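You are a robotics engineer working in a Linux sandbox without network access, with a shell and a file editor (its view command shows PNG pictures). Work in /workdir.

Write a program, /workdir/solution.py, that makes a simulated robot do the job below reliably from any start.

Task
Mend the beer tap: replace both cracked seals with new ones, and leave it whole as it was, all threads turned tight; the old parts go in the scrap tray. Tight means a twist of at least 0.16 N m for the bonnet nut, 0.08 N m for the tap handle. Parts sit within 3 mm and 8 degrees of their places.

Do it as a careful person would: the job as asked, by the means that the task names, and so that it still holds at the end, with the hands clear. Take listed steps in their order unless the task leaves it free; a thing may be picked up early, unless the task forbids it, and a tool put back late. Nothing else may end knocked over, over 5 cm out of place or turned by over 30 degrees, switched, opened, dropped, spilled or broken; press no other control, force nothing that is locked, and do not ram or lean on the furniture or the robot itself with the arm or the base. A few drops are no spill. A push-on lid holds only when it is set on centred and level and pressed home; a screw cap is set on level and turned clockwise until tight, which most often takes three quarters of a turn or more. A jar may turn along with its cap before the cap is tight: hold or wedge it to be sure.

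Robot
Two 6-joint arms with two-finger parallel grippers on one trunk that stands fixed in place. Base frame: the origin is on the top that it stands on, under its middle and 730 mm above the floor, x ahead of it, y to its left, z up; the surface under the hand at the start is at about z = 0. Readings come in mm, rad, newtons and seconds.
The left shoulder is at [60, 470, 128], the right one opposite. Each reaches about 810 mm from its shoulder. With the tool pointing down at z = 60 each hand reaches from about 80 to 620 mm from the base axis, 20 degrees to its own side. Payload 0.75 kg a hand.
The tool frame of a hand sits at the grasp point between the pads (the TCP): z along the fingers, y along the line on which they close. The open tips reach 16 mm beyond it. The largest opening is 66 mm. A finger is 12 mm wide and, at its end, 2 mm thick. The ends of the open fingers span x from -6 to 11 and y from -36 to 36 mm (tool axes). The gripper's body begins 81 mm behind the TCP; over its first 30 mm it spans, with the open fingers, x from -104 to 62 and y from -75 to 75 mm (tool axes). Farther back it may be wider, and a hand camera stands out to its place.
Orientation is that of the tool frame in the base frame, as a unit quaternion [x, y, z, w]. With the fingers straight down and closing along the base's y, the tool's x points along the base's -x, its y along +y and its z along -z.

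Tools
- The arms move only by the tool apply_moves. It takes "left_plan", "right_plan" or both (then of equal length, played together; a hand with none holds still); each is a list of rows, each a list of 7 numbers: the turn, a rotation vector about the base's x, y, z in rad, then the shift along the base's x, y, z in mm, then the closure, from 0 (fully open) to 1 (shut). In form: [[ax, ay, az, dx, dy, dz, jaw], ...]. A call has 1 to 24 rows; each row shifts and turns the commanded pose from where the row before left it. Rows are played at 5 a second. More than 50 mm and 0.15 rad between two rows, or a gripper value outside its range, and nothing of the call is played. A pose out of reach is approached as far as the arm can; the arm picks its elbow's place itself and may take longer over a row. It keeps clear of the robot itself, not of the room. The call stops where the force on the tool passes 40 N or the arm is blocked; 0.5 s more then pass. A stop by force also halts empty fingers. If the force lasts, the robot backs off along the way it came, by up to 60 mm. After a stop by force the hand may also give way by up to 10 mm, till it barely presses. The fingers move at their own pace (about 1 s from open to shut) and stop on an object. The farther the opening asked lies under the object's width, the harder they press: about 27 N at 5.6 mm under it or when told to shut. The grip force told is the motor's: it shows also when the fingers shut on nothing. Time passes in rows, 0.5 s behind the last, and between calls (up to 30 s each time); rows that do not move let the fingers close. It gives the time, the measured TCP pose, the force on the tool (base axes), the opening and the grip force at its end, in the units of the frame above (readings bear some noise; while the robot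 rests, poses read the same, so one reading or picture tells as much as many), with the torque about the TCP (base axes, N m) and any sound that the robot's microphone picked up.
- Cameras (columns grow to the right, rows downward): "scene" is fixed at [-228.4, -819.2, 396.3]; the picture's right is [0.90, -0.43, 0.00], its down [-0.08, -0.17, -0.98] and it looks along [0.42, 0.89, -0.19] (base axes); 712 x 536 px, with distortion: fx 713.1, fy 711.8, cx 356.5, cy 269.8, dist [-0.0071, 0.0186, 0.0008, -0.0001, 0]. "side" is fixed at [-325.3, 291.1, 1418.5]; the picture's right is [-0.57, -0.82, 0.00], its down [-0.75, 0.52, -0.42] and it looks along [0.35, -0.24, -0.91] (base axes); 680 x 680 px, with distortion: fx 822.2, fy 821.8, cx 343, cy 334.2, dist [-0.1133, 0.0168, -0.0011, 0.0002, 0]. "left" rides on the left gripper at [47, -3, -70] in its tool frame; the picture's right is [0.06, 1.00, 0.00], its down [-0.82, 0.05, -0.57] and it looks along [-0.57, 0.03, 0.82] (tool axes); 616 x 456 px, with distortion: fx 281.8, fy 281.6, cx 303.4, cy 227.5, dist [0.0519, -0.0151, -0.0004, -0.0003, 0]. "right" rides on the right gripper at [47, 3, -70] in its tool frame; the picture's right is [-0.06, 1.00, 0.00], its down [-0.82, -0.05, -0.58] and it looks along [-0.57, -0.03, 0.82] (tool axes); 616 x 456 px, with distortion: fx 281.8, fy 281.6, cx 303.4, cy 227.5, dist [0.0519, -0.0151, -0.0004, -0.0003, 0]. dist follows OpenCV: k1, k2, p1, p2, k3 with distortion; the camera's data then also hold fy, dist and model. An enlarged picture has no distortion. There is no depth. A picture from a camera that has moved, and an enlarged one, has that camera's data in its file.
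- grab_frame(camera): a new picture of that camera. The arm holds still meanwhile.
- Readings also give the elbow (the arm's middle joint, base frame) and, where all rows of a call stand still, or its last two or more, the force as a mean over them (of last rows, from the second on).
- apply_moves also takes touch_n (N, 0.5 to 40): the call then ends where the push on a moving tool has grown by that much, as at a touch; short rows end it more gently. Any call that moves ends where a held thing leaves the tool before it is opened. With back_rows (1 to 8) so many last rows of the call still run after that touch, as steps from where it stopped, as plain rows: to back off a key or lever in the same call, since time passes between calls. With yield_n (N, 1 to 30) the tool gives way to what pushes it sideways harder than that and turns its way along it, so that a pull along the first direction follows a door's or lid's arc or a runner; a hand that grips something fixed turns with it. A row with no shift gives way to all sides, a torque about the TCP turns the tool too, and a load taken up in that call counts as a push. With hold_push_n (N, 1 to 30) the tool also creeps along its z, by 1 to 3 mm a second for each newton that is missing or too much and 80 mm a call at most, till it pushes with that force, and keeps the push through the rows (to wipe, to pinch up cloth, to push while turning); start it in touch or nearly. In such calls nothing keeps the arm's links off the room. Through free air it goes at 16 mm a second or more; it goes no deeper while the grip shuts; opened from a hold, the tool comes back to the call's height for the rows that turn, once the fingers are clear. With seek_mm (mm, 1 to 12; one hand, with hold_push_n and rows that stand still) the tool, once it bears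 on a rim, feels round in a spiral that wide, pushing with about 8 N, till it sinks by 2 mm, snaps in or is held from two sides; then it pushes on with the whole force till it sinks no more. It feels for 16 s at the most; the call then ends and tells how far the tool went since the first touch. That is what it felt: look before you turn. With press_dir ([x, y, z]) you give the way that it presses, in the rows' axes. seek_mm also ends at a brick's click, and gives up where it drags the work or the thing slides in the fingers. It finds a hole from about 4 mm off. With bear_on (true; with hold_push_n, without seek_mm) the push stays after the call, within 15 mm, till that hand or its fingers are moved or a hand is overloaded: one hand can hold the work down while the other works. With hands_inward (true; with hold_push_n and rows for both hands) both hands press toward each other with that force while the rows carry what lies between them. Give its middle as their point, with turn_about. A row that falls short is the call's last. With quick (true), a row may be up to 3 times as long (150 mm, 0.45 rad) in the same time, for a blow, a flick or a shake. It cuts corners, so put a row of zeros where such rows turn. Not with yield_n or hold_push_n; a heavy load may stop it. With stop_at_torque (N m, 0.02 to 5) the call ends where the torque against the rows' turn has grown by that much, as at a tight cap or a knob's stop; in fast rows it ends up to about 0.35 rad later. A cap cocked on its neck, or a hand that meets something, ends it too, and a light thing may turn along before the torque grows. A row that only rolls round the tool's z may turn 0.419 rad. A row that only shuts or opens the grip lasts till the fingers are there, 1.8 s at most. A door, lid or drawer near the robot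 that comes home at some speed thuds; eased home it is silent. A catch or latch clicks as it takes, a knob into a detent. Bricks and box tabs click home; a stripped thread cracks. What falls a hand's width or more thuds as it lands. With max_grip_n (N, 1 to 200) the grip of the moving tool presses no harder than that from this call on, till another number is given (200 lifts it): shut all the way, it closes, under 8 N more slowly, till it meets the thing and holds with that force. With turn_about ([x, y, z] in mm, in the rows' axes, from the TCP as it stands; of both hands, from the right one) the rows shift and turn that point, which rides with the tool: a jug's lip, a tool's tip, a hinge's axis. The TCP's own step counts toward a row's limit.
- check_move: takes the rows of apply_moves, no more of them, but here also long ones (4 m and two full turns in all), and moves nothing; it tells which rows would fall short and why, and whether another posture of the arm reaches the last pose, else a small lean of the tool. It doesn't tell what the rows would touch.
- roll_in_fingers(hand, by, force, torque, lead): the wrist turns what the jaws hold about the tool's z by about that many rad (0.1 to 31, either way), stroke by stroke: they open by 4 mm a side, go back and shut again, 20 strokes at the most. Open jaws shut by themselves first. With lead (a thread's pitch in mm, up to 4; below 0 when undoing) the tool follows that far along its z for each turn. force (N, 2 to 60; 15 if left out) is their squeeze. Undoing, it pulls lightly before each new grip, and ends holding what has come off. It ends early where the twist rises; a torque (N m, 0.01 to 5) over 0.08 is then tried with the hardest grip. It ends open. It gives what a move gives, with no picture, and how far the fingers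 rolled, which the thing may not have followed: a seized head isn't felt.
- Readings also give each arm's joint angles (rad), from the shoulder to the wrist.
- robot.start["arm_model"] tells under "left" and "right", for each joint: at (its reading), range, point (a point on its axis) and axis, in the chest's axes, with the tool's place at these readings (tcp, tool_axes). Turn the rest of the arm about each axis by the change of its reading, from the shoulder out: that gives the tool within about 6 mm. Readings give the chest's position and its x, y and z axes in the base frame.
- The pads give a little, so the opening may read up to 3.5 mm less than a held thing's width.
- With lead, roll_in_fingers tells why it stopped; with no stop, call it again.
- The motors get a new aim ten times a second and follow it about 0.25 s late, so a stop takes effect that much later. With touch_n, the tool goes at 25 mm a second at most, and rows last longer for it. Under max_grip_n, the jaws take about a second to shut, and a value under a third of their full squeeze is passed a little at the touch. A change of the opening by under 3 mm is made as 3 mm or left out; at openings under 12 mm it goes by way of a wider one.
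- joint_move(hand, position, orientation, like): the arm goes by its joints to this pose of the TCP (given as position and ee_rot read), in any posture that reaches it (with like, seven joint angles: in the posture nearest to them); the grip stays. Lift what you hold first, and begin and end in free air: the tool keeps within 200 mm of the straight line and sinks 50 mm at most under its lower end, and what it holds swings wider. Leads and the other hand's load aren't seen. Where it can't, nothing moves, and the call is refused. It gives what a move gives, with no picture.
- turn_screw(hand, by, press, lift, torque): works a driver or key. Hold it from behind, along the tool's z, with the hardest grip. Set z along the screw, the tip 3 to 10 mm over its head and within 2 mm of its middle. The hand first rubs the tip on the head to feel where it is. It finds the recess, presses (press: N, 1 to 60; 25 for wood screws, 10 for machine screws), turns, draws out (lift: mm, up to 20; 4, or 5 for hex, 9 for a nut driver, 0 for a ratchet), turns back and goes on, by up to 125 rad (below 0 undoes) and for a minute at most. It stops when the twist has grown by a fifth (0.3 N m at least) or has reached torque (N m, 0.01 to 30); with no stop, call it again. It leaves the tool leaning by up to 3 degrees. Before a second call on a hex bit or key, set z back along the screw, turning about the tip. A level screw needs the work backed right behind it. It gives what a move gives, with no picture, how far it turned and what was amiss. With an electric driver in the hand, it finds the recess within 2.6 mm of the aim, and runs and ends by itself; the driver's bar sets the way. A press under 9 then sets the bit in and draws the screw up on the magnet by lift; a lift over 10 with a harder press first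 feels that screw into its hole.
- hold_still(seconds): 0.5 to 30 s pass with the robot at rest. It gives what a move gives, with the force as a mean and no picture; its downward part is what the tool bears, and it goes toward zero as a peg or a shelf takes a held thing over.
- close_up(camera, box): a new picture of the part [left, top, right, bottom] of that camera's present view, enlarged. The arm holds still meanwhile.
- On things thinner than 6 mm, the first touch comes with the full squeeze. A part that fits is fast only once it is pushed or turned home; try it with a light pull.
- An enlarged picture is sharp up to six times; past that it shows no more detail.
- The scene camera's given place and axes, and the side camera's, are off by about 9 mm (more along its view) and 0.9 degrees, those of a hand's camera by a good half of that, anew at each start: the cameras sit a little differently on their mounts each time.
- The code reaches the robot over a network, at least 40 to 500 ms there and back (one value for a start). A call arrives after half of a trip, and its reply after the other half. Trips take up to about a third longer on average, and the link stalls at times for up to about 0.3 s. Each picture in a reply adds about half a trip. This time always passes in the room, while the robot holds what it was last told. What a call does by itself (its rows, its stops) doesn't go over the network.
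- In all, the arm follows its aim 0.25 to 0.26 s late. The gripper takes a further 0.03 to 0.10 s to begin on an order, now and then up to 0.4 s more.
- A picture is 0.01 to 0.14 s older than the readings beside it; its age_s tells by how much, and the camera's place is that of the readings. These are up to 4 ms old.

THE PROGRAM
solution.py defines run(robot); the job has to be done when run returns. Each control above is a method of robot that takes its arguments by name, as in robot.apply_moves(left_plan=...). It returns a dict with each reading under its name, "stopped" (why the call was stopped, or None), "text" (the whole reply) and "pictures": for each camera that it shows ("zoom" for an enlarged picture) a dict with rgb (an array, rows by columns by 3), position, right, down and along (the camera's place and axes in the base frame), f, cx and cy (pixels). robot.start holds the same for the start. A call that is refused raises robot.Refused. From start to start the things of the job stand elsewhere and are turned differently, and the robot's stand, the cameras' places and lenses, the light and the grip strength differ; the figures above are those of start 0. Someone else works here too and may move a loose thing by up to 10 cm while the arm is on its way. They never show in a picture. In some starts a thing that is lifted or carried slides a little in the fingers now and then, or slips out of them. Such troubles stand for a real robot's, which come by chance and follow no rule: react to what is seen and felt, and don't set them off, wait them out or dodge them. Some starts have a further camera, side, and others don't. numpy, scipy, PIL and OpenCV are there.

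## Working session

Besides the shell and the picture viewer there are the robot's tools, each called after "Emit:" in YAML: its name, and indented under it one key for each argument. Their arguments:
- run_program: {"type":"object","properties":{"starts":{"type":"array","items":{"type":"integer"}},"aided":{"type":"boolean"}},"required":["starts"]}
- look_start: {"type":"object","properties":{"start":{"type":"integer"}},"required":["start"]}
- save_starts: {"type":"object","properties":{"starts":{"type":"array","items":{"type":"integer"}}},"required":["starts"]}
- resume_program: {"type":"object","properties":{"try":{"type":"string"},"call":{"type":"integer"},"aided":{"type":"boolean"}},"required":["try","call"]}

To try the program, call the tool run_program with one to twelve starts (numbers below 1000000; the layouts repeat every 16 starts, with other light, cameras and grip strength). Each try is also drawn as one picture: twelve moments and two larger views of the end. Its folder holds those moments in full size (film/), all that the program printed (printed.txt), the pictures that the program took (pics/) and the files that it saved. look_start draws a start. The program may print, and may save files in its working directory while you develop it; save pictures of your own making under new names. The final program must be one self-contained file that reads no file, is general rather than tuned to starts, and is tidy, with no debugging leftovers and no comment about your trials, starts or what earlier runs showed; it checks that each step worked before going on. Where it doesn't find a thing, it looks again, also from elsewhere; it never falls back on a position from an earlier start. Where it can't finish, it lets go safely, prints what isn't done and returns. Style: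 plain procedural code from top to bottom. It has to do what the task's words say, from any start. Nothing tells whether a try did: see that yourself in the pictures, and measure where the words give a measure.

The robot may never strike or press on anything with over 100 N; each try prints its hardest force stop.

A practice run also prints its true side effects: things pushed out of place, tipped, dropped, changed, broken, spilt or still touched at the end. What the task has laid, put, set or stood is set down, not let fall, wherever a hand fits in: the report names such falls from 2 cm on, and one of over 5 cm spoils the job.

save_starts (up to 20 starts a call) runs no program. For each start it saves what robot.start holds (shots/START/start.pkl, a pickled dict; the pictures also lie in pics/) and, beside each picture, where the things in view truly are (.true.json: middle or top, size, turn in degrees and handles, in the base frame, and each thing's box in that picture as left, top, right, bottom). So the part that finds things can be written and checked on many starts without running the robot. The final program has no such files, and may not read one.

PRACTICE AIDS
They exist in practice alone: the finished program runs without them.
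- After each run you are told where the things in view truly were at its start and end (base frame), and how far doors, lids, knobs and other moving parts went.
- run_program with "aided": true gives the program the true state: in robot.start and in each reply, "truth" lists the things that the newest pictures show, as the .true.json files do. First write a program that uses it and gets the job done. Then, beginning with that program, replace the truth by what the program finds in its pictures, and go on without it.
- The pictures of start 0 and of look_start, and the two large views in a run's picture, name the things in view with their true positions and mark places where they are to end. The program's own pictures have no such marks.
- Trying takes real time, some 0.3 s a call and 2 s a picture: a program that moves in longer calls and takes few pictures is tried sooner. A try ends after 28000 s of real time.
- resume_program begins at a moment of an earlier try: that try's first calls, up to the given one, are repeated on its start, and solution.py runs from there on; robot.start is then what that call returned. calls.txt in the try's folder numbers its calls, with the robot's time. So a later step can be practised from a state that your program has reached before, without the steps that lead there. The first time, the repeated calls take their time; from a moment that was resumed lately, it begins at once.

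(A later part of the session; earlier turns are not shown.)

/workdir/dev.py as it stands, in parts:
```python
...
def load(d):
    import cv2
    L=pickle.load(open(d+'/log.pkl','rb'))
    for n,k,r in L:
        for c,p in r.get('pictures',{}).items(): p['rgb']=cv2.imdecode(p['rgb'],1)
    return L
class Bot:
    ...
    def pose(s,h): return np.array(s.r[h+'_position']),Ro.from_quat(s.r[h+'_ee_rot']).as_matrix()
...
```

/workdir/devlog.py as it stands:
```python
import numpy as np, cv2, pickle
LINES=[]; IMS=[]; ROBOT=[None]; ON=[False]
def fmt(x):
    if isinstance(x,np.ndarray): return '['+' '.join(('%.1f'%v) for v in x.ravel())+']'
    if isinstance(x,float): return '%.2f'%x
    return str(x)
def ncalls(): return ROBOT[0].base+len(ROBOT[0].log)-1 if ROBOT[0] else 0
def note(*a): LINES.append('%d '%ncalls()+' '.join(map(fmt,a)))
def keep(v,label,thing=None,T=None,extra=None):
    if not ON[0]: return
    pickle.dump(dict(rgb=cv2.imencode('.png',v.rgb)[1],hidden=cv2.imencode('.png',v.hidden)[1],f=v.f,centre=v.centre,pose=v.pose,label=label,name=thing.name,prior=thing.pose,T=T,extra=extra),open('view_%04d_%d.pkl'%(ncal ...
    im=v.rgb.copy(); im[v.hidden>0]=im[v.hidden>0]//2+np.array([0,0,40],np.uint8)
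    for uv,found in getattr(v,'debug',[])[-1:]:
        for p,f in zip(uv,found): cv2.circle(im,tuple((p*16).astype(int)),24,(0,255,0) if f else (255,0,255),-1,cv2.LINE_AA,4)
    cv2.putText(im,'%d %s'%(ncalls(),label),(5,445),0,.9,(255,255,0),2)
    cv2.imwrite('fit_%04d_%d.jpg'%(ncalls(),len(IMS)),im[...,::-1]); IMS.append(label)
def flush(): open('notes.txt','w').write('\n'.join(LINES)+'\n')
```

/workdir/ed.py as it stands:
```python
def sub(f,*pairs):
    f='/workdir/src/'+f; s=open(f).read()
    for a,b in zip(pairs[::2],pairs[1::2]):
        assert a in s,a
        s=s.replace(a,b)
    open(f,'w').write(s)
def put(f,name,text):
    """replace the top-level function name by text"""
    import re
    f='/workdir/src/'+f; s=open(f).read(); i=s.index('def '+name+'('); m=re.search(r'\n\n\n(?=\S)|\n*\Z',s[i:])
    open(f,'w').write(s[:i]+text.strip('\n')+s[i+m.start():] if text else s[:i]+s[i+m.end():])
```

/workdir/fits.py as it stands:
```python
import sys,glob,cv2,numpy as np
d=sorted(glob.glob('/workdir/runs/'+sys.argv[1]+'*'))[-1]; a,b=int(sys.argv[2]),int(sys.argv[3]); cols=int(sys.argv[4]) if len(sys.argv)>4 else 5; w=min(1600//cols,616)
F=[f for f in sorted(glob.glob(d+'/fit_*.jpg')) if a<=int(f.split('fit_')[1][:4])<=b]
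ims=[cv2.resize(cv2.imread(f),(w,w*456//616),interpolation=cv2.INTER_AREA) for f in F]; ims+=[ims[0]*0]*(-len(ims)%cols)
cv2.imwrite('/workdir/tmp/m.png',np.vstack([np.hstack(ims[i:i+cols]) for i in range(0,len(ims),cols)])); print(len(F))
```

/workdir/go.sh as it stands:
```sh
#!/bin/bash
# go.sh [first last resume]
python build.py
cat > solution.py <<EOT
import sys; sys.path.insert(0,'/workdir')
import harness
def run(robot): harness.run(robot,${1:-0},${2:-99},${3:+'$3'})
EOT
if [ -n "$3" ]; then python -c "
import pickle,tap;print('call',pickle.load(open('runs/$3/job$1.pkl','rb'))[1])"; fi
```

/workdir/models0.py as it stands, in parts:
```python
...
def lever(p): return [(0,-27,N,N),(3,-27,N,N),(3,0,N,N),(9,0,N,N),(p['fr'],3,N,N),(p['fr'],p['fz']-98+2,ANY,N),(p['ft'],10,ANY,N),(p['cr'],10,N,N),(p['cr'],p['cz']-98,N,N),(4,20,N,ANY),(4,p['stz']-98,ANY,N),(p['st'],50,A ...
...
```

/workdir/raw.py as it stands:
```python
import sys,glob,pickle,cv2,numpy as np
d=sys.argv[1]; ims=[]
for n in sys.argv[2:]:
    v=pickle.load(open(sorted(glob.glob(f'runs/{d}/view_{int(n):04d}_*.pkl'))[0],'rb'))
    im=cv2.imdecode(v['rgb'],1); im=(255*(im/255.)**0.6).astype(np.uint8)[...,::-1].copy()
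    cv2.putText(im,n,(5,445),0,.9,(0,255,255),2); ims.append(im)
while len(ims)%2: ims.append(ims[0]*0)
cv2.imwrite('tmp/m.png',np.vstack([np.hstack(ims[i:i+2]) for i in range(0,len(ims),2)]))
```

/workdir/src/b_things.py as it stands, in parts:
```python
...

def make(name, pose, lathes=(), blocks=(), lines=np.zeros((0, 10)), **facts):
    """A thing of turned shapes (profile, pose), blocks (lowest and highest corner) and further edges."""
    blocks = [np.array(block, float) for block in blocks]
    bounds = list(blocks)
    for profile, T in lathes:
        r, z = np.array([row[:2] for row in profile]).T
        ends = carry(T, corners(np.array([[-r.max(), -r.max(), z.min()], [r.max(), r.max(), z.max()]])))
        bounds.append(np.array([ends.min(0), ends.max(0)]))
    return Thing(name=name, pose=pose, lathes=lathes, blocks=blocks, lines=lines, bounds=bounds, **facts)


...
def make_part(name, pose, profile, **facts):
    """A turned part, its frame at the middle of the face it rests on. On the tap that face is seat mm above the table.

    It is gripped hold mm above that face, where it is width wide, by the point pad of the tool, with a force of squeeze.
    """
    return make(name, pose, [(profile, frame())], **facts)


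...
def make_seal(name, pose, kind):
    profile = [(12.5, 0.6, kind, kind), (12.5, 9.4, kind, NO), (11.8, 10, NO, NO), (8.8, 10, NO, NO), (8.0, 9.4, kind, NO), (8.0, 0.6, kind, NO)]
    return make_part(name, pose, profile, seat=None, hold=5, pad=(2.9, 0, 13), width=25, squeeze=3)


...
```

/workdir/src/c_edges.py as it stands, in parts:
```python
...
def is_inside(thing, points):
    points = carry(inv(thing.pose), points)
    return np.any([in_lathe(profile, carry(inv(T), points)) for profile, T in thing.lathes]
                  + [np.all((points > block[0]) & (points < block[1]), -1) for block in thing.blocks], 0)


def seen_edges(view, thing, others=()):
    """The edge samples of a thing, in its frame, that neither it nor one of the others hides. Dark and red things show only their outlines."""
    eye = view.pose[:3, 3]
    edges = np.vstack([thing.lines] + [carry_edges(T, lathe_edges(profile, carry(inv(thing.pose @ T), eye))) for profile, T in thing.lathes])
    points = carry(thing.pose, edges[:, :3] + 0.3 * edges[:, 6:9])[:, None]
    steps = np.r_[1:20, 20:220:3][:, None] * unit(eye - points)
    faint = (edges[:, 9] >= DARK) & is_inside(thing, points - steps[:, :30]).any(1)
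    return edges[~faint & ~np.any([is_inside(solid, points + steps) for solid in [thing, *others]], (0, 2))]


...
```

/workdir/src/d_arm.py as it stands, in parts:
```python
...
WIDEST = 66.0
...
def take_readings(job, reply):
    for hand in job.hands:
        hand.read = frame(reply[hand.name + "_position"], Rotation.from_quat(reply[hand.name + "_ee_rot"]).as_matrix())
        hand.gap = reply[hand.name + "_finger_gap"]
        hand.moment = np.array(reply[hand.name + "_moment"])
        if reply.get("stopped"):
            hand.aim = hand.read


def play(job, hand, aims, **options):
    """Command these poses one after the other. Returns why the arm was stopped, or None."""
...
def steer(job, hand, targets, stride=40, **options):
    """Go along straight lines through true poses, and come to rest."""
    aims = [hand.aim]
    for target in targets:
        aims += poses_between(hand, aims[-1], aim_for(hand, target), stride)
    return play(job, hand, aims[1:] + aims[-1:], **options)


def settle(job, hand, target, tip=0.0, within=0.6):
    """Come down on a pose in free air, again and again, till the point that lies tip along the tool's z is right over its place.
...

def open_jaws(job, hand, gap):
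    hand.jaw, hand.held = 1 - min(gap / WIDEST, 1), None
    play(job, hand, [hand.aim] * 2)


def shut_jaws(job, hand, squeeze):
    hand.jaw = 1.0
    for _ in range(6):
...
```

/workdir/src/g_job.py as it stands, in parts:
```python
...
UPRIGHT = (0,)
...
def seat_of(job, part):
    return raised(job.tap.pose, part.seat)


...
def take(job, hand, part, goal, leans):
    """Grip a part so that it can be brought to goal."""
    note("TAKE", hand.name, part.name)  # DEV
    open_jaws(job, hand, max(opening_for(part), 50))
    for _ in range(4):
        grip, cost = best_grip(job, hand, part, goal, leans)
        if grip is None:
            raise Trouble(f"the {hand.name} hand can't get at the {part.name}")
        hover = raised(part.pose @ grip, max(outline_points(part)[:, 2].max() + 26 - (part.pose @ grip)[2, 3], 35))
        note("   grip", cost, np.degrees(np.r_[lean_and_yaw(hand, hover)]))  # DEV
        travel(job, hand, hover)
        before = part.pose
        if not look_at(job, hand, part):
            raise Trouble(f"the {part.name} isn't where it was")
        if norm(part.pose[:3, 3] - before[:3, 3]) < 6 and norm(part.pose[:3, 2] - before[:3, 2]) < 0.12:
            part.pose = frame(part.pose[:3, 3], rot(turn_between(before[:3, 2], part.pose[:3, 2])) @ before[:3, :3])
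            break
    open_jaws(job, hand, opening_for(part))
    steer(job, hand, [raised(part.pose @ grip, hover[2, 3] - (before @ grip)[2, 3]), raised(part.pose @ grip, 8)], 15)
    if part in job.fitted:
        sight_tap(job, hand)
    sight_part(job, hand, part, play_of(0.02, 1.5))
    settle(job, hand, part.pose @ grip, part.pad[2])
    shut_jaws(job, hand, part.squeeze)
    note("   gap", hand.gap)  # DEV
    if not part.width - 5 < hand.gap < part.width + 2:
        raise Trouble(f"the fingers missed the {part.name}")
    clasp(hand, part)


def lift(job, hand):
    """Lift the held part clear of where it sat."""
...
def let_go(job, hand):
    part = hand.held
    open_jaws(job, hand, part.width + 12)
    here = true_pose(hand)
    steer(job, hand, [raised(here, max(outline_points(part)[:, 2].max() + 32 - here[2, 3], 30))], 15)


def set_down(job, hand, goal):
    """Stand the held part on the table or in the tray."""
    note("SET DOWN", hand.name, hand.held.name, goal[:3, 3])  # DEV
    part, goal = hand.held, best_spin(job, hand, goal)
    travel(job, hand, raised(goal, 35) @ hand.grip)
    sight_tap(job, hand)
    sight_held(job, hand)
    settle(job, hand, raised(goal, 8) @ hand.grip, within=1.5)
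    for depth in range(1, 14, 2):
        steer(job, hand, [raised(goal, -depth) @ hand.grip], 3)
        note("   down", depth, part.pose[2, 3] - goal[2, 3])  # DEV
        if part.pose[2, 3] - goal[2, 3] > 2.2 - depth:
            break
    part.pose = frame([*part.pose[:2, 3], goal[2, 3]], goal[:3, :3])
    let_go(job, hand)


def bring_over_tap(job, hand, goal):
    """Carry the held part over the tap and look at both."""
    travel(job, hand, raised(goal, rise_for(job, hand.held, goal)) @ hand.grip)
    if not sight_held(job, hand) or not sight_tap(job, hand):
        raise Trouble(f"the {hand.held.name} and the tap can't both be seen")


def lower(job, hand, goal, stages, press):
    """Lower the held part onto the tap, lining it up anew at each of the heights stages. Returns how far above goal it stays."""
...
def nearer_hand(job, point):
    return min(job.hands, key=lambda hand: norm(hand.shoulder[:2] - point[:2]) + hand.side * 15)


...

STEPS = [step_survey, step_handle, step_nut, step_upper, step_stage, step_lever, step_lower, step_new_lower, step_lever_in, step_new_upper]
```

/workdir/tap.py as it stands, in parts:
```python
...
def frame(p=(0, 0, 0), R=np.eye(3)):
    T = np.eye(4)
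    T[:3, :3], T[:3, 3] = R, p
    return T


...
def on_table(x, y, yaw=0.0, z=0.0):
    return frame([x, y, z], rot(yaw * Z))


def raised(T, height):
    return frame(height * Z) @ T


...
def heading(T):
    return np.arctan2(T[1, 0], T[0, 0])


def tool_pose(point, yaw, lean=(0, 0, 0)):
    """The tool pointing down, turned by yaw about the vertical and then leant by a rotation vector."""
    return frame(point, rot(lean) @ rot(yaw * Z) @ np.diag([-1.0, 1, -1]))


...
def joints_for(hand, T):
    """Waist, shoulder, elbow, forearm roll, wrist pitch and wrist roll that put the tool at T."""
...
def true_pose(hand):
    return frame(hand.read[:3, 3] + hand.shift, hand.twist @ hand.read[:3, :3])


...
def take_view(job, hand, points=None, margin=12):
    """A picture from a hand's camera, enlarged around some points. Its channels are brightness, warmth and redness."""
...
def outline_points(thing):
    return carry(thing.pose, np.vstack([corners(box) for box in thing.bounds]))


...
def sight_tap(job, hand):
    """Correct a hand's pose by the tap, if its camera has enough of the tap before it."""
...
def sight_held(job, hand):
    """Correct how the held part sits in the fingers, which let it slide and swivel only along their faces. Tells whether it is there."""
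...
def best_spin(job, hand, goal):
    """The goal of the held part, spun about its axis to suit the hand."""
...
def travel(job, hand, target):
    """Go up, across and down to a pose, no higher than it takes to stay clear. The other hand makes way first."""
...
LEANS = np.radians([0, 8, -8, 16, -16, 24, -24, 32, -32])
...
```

View /workdir/tmp/m.png

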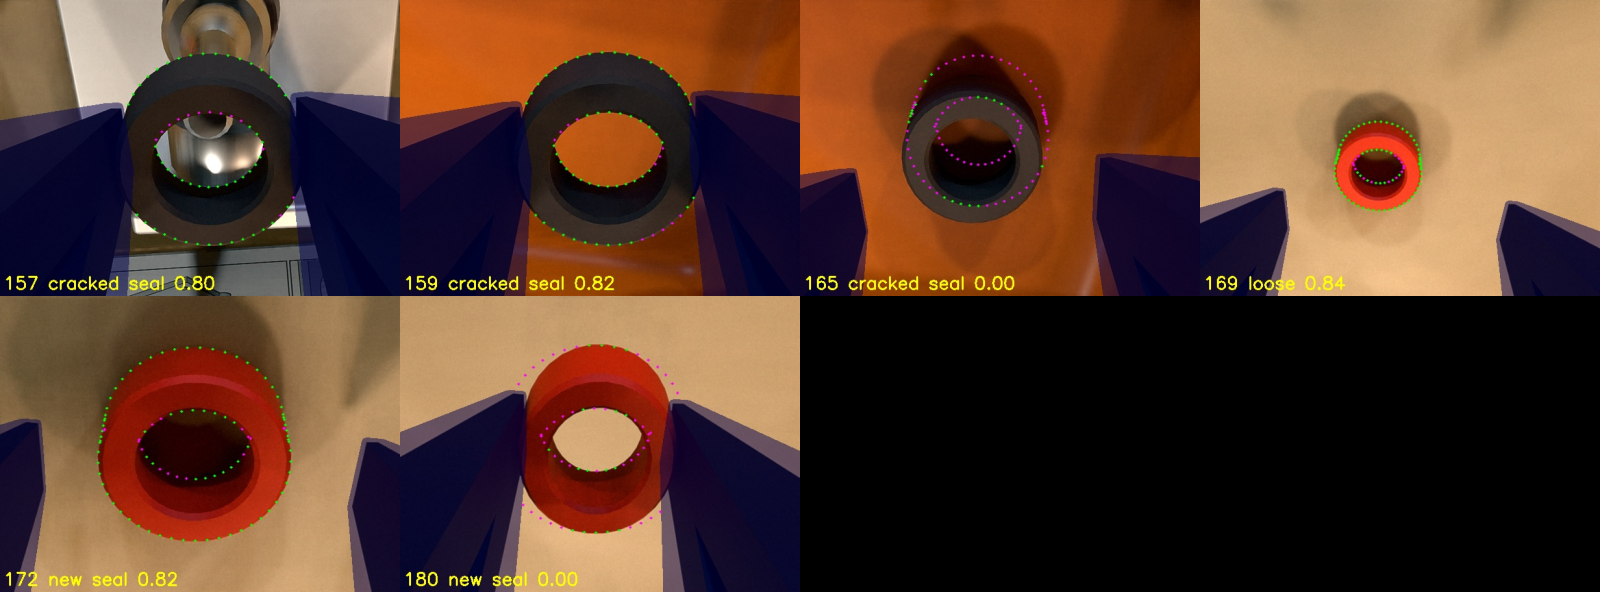

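```bash
cd /workdir; cat > solution.py <<'E'
def run(robot):
    def st(j,n=2,**k):
        r=robot.apply_moves(left_plan=[[0]*6+[j]]*n,**k); return r['left_finger_gap'],r['left_finger_force']
    for g in (1,1.5,2,3):
        print(g,[st(1,max_grip_n=g) for _ in range(4)]); st(1-41/66,max_grip_n=200)
    for w in (25,24,23,22):
        print(w,[st(1-w/66,max_grip_n=200) for _ in range(3)]); st(1-41/66)
    for w in (24,23):
        print(w,[st(1-w/66,max_grip_n=3) for _ in range(3)]); st(1-41/66)
E
```

```text
(no output)
```

Emit:
resume_program:
  try: "028_start14"
  call: 36

```text
start 14: the program ran to its end; ended at 122 s after 44 calls; force stops 0; side effects: none; picture: runs/029_start14/film.png
truly, at the start (base frame, mm): new seal middle [255.0, 259.0, 5.0], turned -88.0 degrees; tap lever middle [175.0, -50.0, 109.0], turned -90.0 degrees; new seal middle [227.0, 92.0, 5.0], turned -49.0 degrees; bonnet nut middle [175.0, -50.0, 103.0], turned -90.0 degrees; tap handle middle [175.0, -50.0, 175.0], turned -90.0 degrees; tap scrap top [193.0, -288.0, 4.0], turned -109.0 degrees; leaflet middle [399.0, -127.0, 133.0], turned -88.0 degrees; scrap tray middle [193.0, -288.0, 13.0], turned -109.0 degrees
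truly, at the end (base frame, mm): new seal middle [255.0, 259.0, 5.0], turned -88.0 degrees; tap lever middle [175.0, -50.0, 109.0], turned -90.0 degrees; new seal middle [227.0, 92.0, 5.0], turned -49.0 degrees; bonnet nut middle [175.0, -50.0, 103.0], turned -90.0 degrees; tap handle middle [175.0, -50.0, 175.0], turned -90.0 degrees; tap scrap top [193.0, -288.0, 4.0], turned -109.0 degrees; leaflet middle [399.0, -127.0, 133.0], turned -88.0 degrees; spares block middle [116.0, 138.0, 8.0], turned -86.0 degrees; scrap tray middle [193.0, -288.0, 13.0], turned -109.0 degrees
1 [(0.0, 0.1), (0.0, 0.0), (0.0, 0.0), (0.0, 0.2)]
1.5 [(0.0, 18.7), (0.0, 19.0), (0.0, 18.5), (0.0, 18.7)]
2 [(0.0, 26.5), (0.0, 26.2), (0.0, 25.4), (0.0, 25.8)]
3 [(0.0, 16.3), (0.0, 16.5), (0.0, 15.9), (0.0, 16.3)]
25 [(25.3, 0.1), (25.3, 0.1), (25.3, 0.1)]
24 [(24.4, 0.1), (24.4, 0.0), (24.4, 0.1)]
23 [(23.4, 0.0), (23.4, 0.1), (23.4, 0.1)]
22 [(22.3, 0.0), (22.3, 0.1), (22.3, 0.1)]
24 [(25.3, 0.0), (25.3, 0.1), (25.3, 0.1)]
23 [(23.4, 0.1), (23.4, 0.0), (23.4, 0.0)]
```

```bash
cd /workdir; head -3 runs/028_start14/calls.txt | cut -c1-200; tail -8 runs/028_start14/calls.txt | cut -c1-200
```

```text
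1 1.5 s joint_move
2 2.9 s joint_move
3 5.2 s apply_moves
173 301.7 s apply_moves
174 303.7 s apply_moves
175 306.1 s apply_moves
176 308.3 s apply_moves
177 310.8 s apply_moves
178 311.8 s apply_moves
179 313.6 s apply_moves
180 313.7 s close_up
```

Emit:
resume_program:
  try: "028_start14"
  call: 176

```text
start 14: the program ran to its end; ended at 364 s after 44 calls; force stops 0; side effects: none; picture: runs/030_start14/film.png
truly, at the start (base frame, mm): new seal middle [255.0, 259.0, 5.0], turned -88.0 degrees; tap lever middle [175.0, -50.0, 109.0], turned -90.0 degrees; new seal middle [227.0, 92.0, 5.0], turned -49.0 degrees; bonnet nut middle [175.0, -50.0, 103.0], turned -90.0 degrees; tap handle middle [175.0, -50.0, 175.0], turned -90.0 degrees; tap scrap top [193.0, -288.0, 4.0], turned -109.0 degrees; leaflet middle [399.0, -127.0, 133.0], turned -88.0 degrees; scrap tray middle [193.0, -288.0, 13.0], turned -109.0 degrees
truly, at the end (base frame, mm): new seal middle [254.0, 261.0, 5.0], turned -95.0 degrees; tap lever middle [175.0, -51.0, 110.0], turned -90.0 degrees; new seal middle [227.0, 92.0, 5.0], turned -49.0 degrees; bonnet nut middle [196.0, -159.0, 20.0], turned -110.0 degrees; tap handle middle [115.0, -168.0, 35.0], turned -163.0 degrees; cracked seal middle [175.0, -50.0, 93.0], turned -90.0 degrees; cracked seal middle [197.0, -267.0, 9.0], turned -91.0 degrees; tap scrap top [192.0, -294.0, 4.0], turned -109.0 degrees; spares block middle [116.0, 138.0, 8.0], turned -86.0 degrees; scrap tray middle [192.0, -294.0, 13.0], turned -109.0 degrees; leaflet middle [399.0, -127.0, 133.0], turned -88.0 degrees
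1 [(22.5, 1.5), (22.5, 1.7), (22.6, 2.1), (22.6, 1.8)]
1.5 [(22.2, 2.2), (22.2, 1.6), (22.2, 2.1), (22.2, 2.0)]
2 [(20.7, 3.6), (20.6, 3.2), (20.6, 3.6), (20.6, 3.1)]
3 [(20.4, 3.4), (20.4, 3.5), (20.4, 3.9), (20.4, 3.8)]
25 [(25.2, 0.1), (25.2, 0.0), (25.2, 0.0)]
24 [(23.8, 1.6), (23.8, 0.2), (23.8, 0.5)]
23 [(23.1, 1.0), (23.1, 1.3), (23.1, 1.6)]
22 [(22.1, 1.4), (22.1, 1.5), (22.1, 2.3)]
24 [(23.4, 1.1), (23.4, 1.1), (23.4, 0.8)]
23 [(21.1, 2.3), (21.1, 2.6), (21.1, 2.5)]
```

```bash
cd /workdir; cat > lg.py <<'E'
import sys,pickle,numpy as np,re
d=sys.argv[1]; a,b=int(sys.argv[2]),int(sys.argv[3]); pat=sys.argv[4:] 
L=pickle.load(open(f'runs/{d}/log.pkl','rb')); base=int(open(f'runs/{d}/notes.txt').read().split()[0])
if ' == 0 ' in open(f'runs/{d}/notes.txt').readline(): base=0
for i,(n,k,r) in enumerate(L):
    c=base+i
    if not a<=c<=b: continue
    h='left' if 'left_plan' in k or k.get('camera')=='left' or k.get('hand')=='left' else 'right'
    s=f'{c} {n[:5]} {h[0]}'
    if n=='apply_moves':
        P=np.array(k[h+'_plan']); s+=' %d d%s j%.2f'%(len(P),P[:,3:6].sum(0).round(1),P[-1,6])+''.join(f' {x}={v}' for x,v in k.items() if 'plan' not in x)
    if h+'_position' in r: s+=f" p{r[h+'_position']} F{r[h+'_wrist_force']} M{r[h+'_moment'][2]} g{r[h+'_finger_gap']}/{r[h+'_finger_force']} q{r[h+'_joint angles'][6]:.2f} {r['stopped'] or ''} {r.get('sound') or ''}"
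    if n=='close_up' and pat: s+=' '+str([(t['name'],t.get('centre'),t.get('yaw'),t.get('tilt')) for t in r.get('truth',[]) if any(p in t['name'] for p in pat)])
    print(s.replace(', ',','))
E
python lg.py 028_start14 156 166 tray cracked
```

```text
156 apply r 7 d[-0.  -0.1 56.2] j1.00 p[180.9,-50.6,169.7] F[0.9,1.6,-5.8] M-0.02 g24.6/4.1 q1.33  
157 close r [('cracked seal',[175.0,-50.0,93.0],-90.0,0),('cracked seal',[174.0,-51.0,162.0],-86.0,2),('scrap tray',[193.0,-288.0,13.0],-109.0,0)]
158 apply r 14 d[  21.8 -213.3 -125.5] j1.00 p[201.7,-263.0,60.2] F[0.7,0.8,5.3] M-0.09 g24.6/3.9 q1.15  
159 close r [('cracked seal',[175.0,-50.0,93.0],-90.0,0),('cracked seal',[196.0,-261.0,51.0],-91.0,2),('scrap tray',[193.0,-288.0,13.0],-109.0,0)]
160 apply r 9 d[ -0.1  -0.  -27.3] j1.00 p[202.9,-264.2,31.9] F[0.7,0.0,5.2] M-0.09 g24.6/4.3 q1.16  
161 apply r 7 d[-0.  -0.2 -3.1] j1.00 p[202.6,-264.8,29.5] F[1.0,0.6,4.6] M-0.08 g24.6/4.0 q1.17  
162 apply r 5 d[  0.1   0.1 -10.9] j1.00 p[202.8,-264.0,19.6] F[0.3,-0.7,12.4] M-0.09 g24.8/4.2 q1.18  
163 apply r 2 d[0. 0. 0.] j0.44 p[202.7,-264.0,19.8] F[-0.8,-3.0,-0.6] M-0.07 g36.6/0.0 q1.18  
164 apply r 4 d[-0.1  0.6 33.2] j0.44 p[200.7,-267.8,45.4] F[1.5,0.9,-8.1] M0.09 g36.6/0.2 q1.17  
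165 close r [('cracked seal',[175.0,-50.0,93.0],-90.0,0),('cracked seal',[197.0,-267.0,9.0],-91.0,0),('scrap tray',[192.0,-294.0,13.0],-109.0,0)]
166 apply l 2 d[0. 0. 0.] j0.24 p[200.2,379.2,318.1] F[0.4,-1.5,1.5] M0.04 g49.9/0.1 q0.57  
```

```bash
cd /workdir; ls runs/028_start14/film runs/028_start14/pics | head -40; python -c "
import json,glob
for f in glob.glob('shots/14/pics/*side.true.json')+glob.glob('shots/14/*side*.true.json'):
    for t in json.load(open(f)):
        print(t)
" | cut -c1-250
```

```text
runs/028_start14/film:
00_242s.png
01_242s.png
02_257s.png
03_257s.png
04_271s.png
05_271s.png
06_289s.png
07_289s.png
08_306s.png
09_306s.png
10_314s.png
11_314s.png

runs/028_start14/pics:
172_zoom.json
172_zoom.png
175_zoom.json
175_zoom.png
176_zoom.json
176_zoom.png
179_zoom.json
179_zoom.png
180_zoom.json
180_zoom.png
190_zoom.json
190_zoom.png
193_zoom.json
193_zoom.png
199_zoom.json
199_zoom.png
204_zoom.json
204_zoom.png
207_zoom.json
207_zoom.png
216_zoom.json
216_zoom.png
time_s
things
```

```bash
cd /workdir; python -c "
import cv2,numpy as np
a=[cv2.imread('runs/028_start14/film/%s.png'%n) for n in ('04_271s','06_289s')]
print(a[0].shape); cv2.imwrite('tmp/m.png',np.hstack(a))"
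```

```text
(400, 640, 3)
```

View /workdir/tmp/m.png

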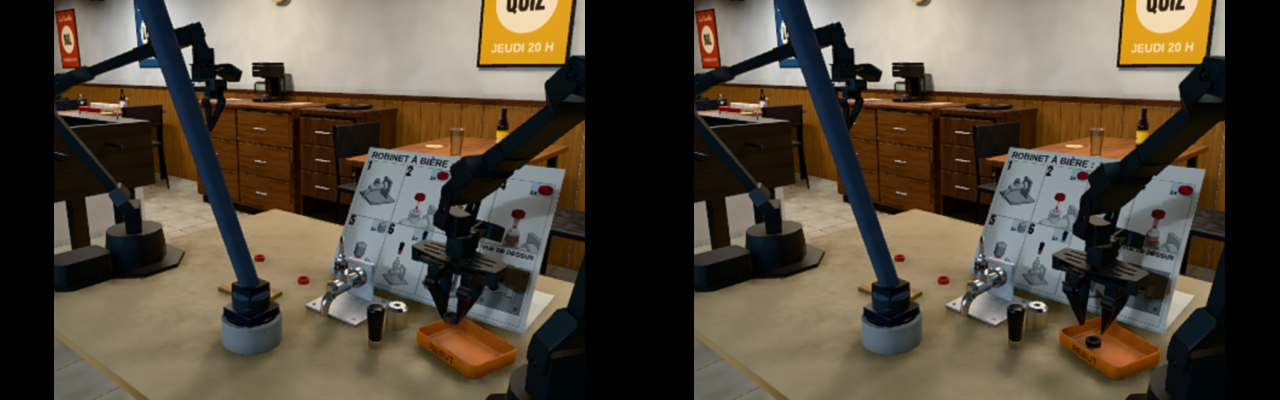

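```bash
cd /workdir; python - <<'E'
from ed import *
sub('b_things.py','pad=(2.9, 0, 13), width=25, squeeze=3)','pad=(2.9, 0, 15), width=25, squeeze=None)',
'with a force of squeeze.','with a force of squeeze;\n    soft parts have none and are gripped by closing to just under their width.',
'def make(name, pose, lathes=(), blocks=(), lines=np.zeros((0, 10)), **facts):','def make(name, pose, lathes=(), blocks=(), lines=np.zeros((0, 10)), **facts):',
'lines=lines, bounds=bounds, **facts)','lines=lines, bounds=bounds, squash=1.0, **facts)')
sub('c_edges.py','''    return edges[~faint & ~np.any([is_inside(solid, points + steps) for solid in [thing, *others]], (0, 2))]''',
'''    edges[:, 1] *= thing.squash
    return edges[~faint & ~np.any([is_inside(solid, points + steps) for solid in [thing, *others]], (0, 2))]''')
put('d_arm.py','open_jaws','''
def open_jaws(job, hand, gap):
    if hand.held:
        hand.held.squash = 1.0
    hand.jaw, hand.held = 1 - min(gap / WIDEST, 1), None
    play(job, hand, [hand.aim] * 2, max_grip_n=200)
''')
put('d_arm.py','shut_jaws','''
def shut_jaws(job, hand, part):
    hand.jaw = 1.0 if part.squeeze else 1 - (part.width - 2) / WIDEST
    for _ in range(6):
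        before = hand.gap
        play(job, hand, [hand.aim] * 2, max_grip_n=part.squeeze or 200)
        if before - hand.gap < 0.4:
            break
    part.squash = 1.0 if part.squeeze else hand.gap / part.width
''')
sub('d_arm.py','''        hand.moment = np.array(reply[hand.name + "_moment"])
''','''        hand.push, hand.moment = reply[hand.name + "_wrist_force"][2], reply[hand.name + "_moment"][2]
''')
sub('g_job.py','shut_jaws(job, hand, part.squeeze)','shut_jaws(job, hand, part)')
put('g_job.py','set_down','''
def set_down(job, hand, goal):
    """Stand the held part on the table or in the tray."""
    note("SET DOWN", hand.name, hand.held.name, goal[:3, 3])  # DEV
    part, goal = hand.held, best_spin(job, hand, goal)
    travel(job, hand, raised(goal, 35) @ hand.grip)
    sight_tap(job, hand)
    sight_held(job, hand)
    settle(job, hand, raised(goal, 8) @ hand.grip, within=1.5)
    free = hand.push
    for height in range(2, -14, -2) if part.squeeze else [3]:
        steer(job, hand, [raised(goal, height) @ hand.grip], 3)
        note("   down", height, part.pose[2, 3] - goal[2, 3], hand.push - free)  # DEV
        if hand.push > free + 4:
            break
    part.pose = frame([*part.pose[:2, 3], goal[2, 3]], goal[:3, :3])
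    let_go(job, hand)
''')
sub('g_job.py','''STEPS = [''','''def start_thread(job, part, stages):
    hand = nearer_hand(job, job.tap.pose[:3, 3])
    goal = raised(seat_of(job, part), part.thread)
    take(job, hand, part, goal, UPRIGHT)
    lift(job, hand)
    goal = best_spin(job, hand, goal)
    bring_over_tap(job, hand, goal)
    lower(job, hand, goal, stages, 2)


def step_nut_on(job):
    start_thread(job, job.nut, [34])


STEPS = [''','step_new_upper]','step_new_upper, step_nut_on]')
E
./go.sh 3 99 025_start14
```

```text
call 140
```

Emit:
resume_program:
  try: "025_start14"
  call: 140
  aided: true

```text
start 14: the program ran to its end; ended at 324 s after 55 calls; force stops 0; side effects: tap lever is still touched; picture: runs/031_start14/film.png
truly, at the start (base frame, mm): new seal middle [255.0, 259.0, 5.0], turned -88.0 degrees; tap lever middle [175.0, -50.0, 109.0], turned -90.0 degrees; new seal middle [227.0, 92.0, 5.0], turned -49.0 degrees; bonnet nut middle [175.0, -50.0, 103.0], turned -90.0 degrees; tap handle middle [175.0, -50.0, 175.0], turned -90.0 degrees; tap scrap top [193.0, -288.0, 4.0], turned -109.0 degrees; leaflet middle [399.0, -127.0, 133.0], turned -88.0 degrees; scrap tray middle [193.0, -288.0, 13.0], turned -109.0 degrees
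truly, at the end (base frame, mm): new seal middle [35.0, 116.0, 5.0], turned -58.0 degrees; tap lever middle [175.0, -49.0, 149.0], turned -91.0 degrees; new seal middle [227.0, 92.0, 5.0], turned -49.0 degrees; bonnet nut middle [196.0, -159.0, 20.0], turned -110.0 degrees; tap handle middle [115.0, -168.0, 35.0], turned -163.0 degrees; cracked seal middle [175.0, -50.0, 93.0], turned -90.0 degrees; cracked seal middle [197.0, -263.0, 9.0], turned -76.0 degrees; tap scrap top [193.0, -288.0, 4.0], turned -109.0 degrees; leaflet middle [399.0, -127.0, 133.0], turned -88.0 degrees; spares block middle [116.0, 138.0, 8.0], turned -86.0 degrees; scrap tray middle [193.0, -288.0, 13.0], turned -109.0 degrees
195 ['181 == 5 step_lever'] Trouble("the lever isn't in the fingers")
```

```bash
cd /workdir; cat > nt.sh <<'E'
#!/bin/bash
# nt.sh RUN a b
awk -v a=${2:-0} -v b=${3:-9999} '$1+0>=a && $1+0<=b && $1 ~ /^[0-9]+$/' runs/$1*/notes.txt | grep -v "${4:-travel}" | tr -s ' ' | cut -c1-230
E
chmod +x nt.sh; ./nt.sh 031 157; python fits.py 031_start14 163 200 4
```

```text
157 settled 1 [-0.1 -0.8 -0.9] [-0.1 -0.2 0.2]
158 down 3 3.38 -0.50
161 part cracked seal 0.51 [-0.4 -0.7 1.4] [-0.0 -0.1 0.0]
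161 TRUTH [(w seal,255,259,5,-88,0),( lever,175,-51,110,-89,1),(w seal,227,92,5,-49,0),(et nut,196,-159,20,-110,0),(handle,115,-168,35,-163,0),(d seal,175,-50,93,-90,0),(d seal,197,-263,9,-76,0)]
161 == 4 step_stage
161 TAKE left new seal
162 grip 4.23 [0.0 -0.0 0.0 -0.0]
165 loose 0.86 [258.9 257.3 -0.7] 3 [0.9 0.9 0.8 0.4 0.4 0.5 0.5 0.5 0.4 0.4 0.3 0.0 0.0 0.0 0.0 0.0]
168 part new seal 0.82 [0.3 -0.0 -0.2] [0.2 -0.6 -0.0]
170 settled 1 [0.0 -0.2 -0.3] [-0.2 -0.0 0.1]
172 gap 23.40
174 part new seal 0.99 [-0.0 0.2 -0.4] [-0.0 -1.2 -0.0]
174 in hand [2.6 0.1 19.8] [0.0 -1.3 0.0]
174 SET DOWN left new seal [40.0 110.0 0.0]
176 part new seal 0.97 [-0.0 -0.0 0.2] [-0.1 0.1 0.0]
176 in hand [2.6 0.1 19.6] [0.1 -1.2 0.0]
177 settled 0 [0.3 -0.4 0.6] [-0.1 0.0 -0.3]
178 down 3 2.37 0.70
181 loose 0.93 [39.8 109.8 -0.3] 4 [0.9 0.9 0.7 0.9 0.5 0.5 0.6 0.6 0.4 0.4 0.0 0.2 0.3 0.0 0.0 0.0]
181 TRUTH [(w seal,35,116,5,-58,0),( lever,175,-51,110,-89,1),(w seal,227,92,5,-49,0),(et nut,196,-159,20,-110,0),(handle,115,-168,35,-163,0),(d seal,175,-50,93,-90,0),(d seal,197,-263,9,-76,0)]
181 == 5 step_lever
181 TAKE left lever
182 grip 2.74 [-4.0 -6.9 0.0 -30.4]
184 tap left 0.76 321 [-0.1 6.9 -1.9] [0.2 0.6 1.1]
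185 part lever 0.81 [0.4 -0.5 -0.5] [0.2 0.2 -0.0]
188 tap left 0.79 296 [0.2 0.2 0.3] [-0.1 0.0 0.3]
189 part lever 0.82 [0.2 0.1 -0.0] [0.1 -0.0 -0.0]
191 settled 1 [0.3 0.3 0.9] [-0.4 -0.1 0.0]
193 gap 7.90
195 part lever 0.32 [-0.9 0.5 -3.5] [-0.2 -0.2 -0.0]
195 in hand [5.6 -0.0 33.1] [0.0 7.7 -0.0]
195 Traceback (most recent call last):
10
```

View /workdir/tmp/m.png

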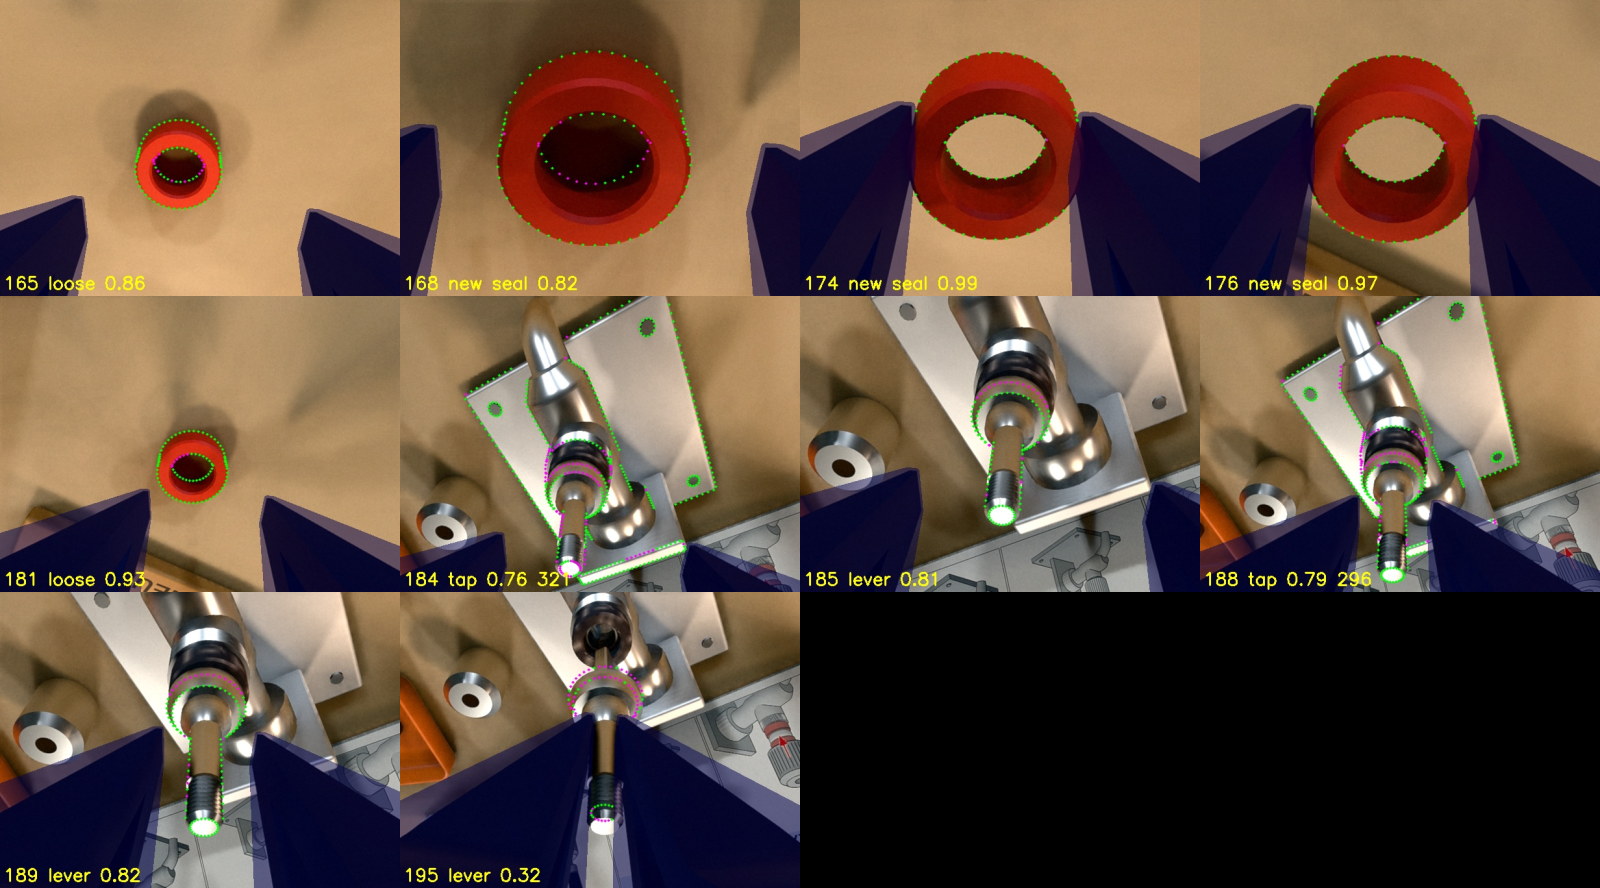

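```bash
cd /workdir; cat > solution.py <<'E'
import sys; sys.path.insert(0,'/workdir')
import harness, numpy as np
from tap import *
def extra(job):
    left,right=job.hands
    take(job,left,job.lever,None,UPRIGHT if 0 else LEANS)
    steer(job,left,[raised(true_pose(left),45)],10); job.fitted.remove(job.lever)
    v=take_view(job,left,outline_points(job.lever),8); keep(v,'held',job.lever,job.lever.pose)
    steer(job,left,[tool_pose([200,110,215],0)])
    v=take_view(job,left,outline_points(job.lever),8); keep(v,'held',job.lever,job.lever.pose)
    right.parked=False
    for p,yaw,lean in (([200,-10,235],np.pi/2,-1.0),([200,10,165],np.pi/2,-1.6)):
        steer(job,right,[tool_pose([p[0],p[1]-120,p[2]+50],0)])
        steer(job,right,[tool_pose(p,-yaw,[-lean*0.6,0,0])])
        v=take_view(job,right,outline_points(job.lever),8); keep(v,'side',job.lever,job.lever.pose)
        break
def run(robot): harness.run(robot,5,5,'031_start14',extra)
E
python raw.py 031_start14 189 195
```

```text
(no output)
```

View /workdir/tmp/m.png

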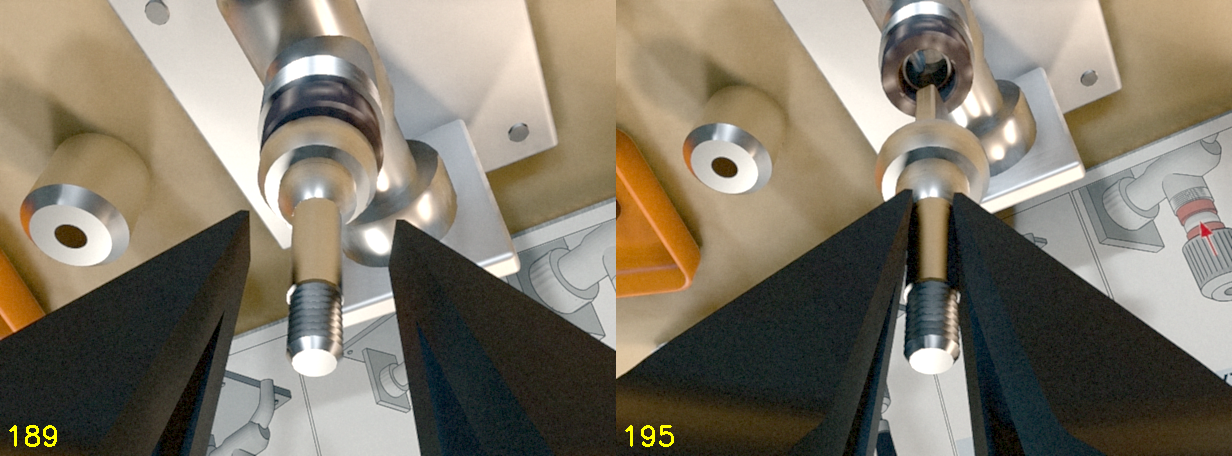

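```bash
cd /workdir; cat > solution.py <<'E'
import sys; sys.path.insert(0,'/workdir')
import harness, numpy as np
from tap import *
def extra(job):
    left,right=job.hands
    take(job,left,job.lever,None,LEANS)
    steer(job,left,[raised(true_pose(left),45)],10); job.fitted.remove(job.lever)
    v=take_view(job,left,outline_points(job.lever),8); keep(v,'held',job.lever,job.lever.pose)
    steer(job,left,[on_table(200,130,heading(job.tap.pose),200)@left.grip])
    v=take_view(job,left,outline_points(job.lever),8); keep(v,'held',job.lever,job.lever.pose)
    right.parked=False
    T=tool_pose([0,0,0],np.pi/2,[0.96,0,0]); C=T@right.mount
    T[:3,3]=job.lever.pose[:3,3]+10*Z-C[:3,3]-150*C[:3,2]; print(T[:3,3],joints_for(right,T))
    steer(job,right,[raised(T,40)]); steer(job,right,[T])
    v=take_view(job,right,outline_points(job.lever),8); keep(v,'side',job.lever,job.lever.pose)
    steer(job,left,[on_table(200,130,heading(job.tap.pose)+np.pi/2,200)@left.grip])
    v=take_view(job,right,outline_points(job.lever),8); keep(v,'side',job.lever,job.lever.pose)
def run(robot): harness.run(robot,5,5,'031_start14',extra)
E
```

```text
(no output)
```

Emit:
resume_program:
  try: "031_start14"
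  call: 181
  aided: true

```text
start 14: the program ran to its end; ended at 349 s after 27 calls; force stops 0; side effects: tap lever is still touched; picture: runs/032_start14/film.png
truly, at the start (base frame, mm): new seal middle [255.0, 259.0, 5.0], turned -88.0 degrees; tap lever middle [175.0, -50.0, 109.0], turned -90.0 degrees; new seal middle [227.0, 92.0, 5.0], turned -49.0 degrees; bonnet nut middle [175.0, -50.0, 103.0], turned -90.0 degrees; tap handle middle [175.0, -50.0, 175.0], turned -90.0 degrees; tap scrap top [193.0, -288.0, 4.0], turned -109.0 degrees; leaflet middle [399.0, -127.0, 133.0], turned -88.0 degrees; scrap tray middle [193.0, -288.0, 13.0], turned -109.0 degrees
truly, at the end (base frame, mm): new seal middle [35.0, 116.0, 5.0], turned -58.0 degrees; tap lever middle [194.0, 128.0, 214.0], turned 0.0 degrees; new seal middle [227.0, 92.0, 5.0], turned -49.0 degrees; bonnet nut middle [196.0, -159.0, 20.0], turned -110.0 degrees; tap handle middle [115.0, -168.0, 35.0], turned -163.0 degrees; cracked seal middle [175.0, -50.0, 93.0], turned -90.0 degrees; cracked seal middle [197.0, -263.0, 9.0], turned -76.0 degrees; tap scrap top [193.0, -288.0, 4.0], turned -109.0 degrees; spares block middle [116.0, 138.0, 8.0], turned -86.0 degrees; leaflet middle [399.0, -127.0, 133.0], turned -88.0 degrees; scrap tray middle [193.0, -288.0, 13.0], turned -109.0 degrees
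[200.2   58.38 201.21] [ 1.2   0.36  1.55  0.79  0.43 -0.96]
done 208
```

```bash
cd /workdir; ls runs/032_start14/view*; python raw.py 032_start14 $(ls runs/032_start14/view* | tail -4 | sed 's/.*view_0*//;s/_.*//')
```

```text
runs/032_start14/view_0184_0.pkl
runs/032_start14/view_0185_1.pkl
runs/032_start14/view_0188_2.pkl
runs/032_start14/view_0189_3.pkl
runs/032_start14/view_0201_4.pkl
runs/032_start14/view_0203_5.pkl
runs/032_start14/view_0206_6.pkl
runs/032_start14/view_0208_7.pkl
```

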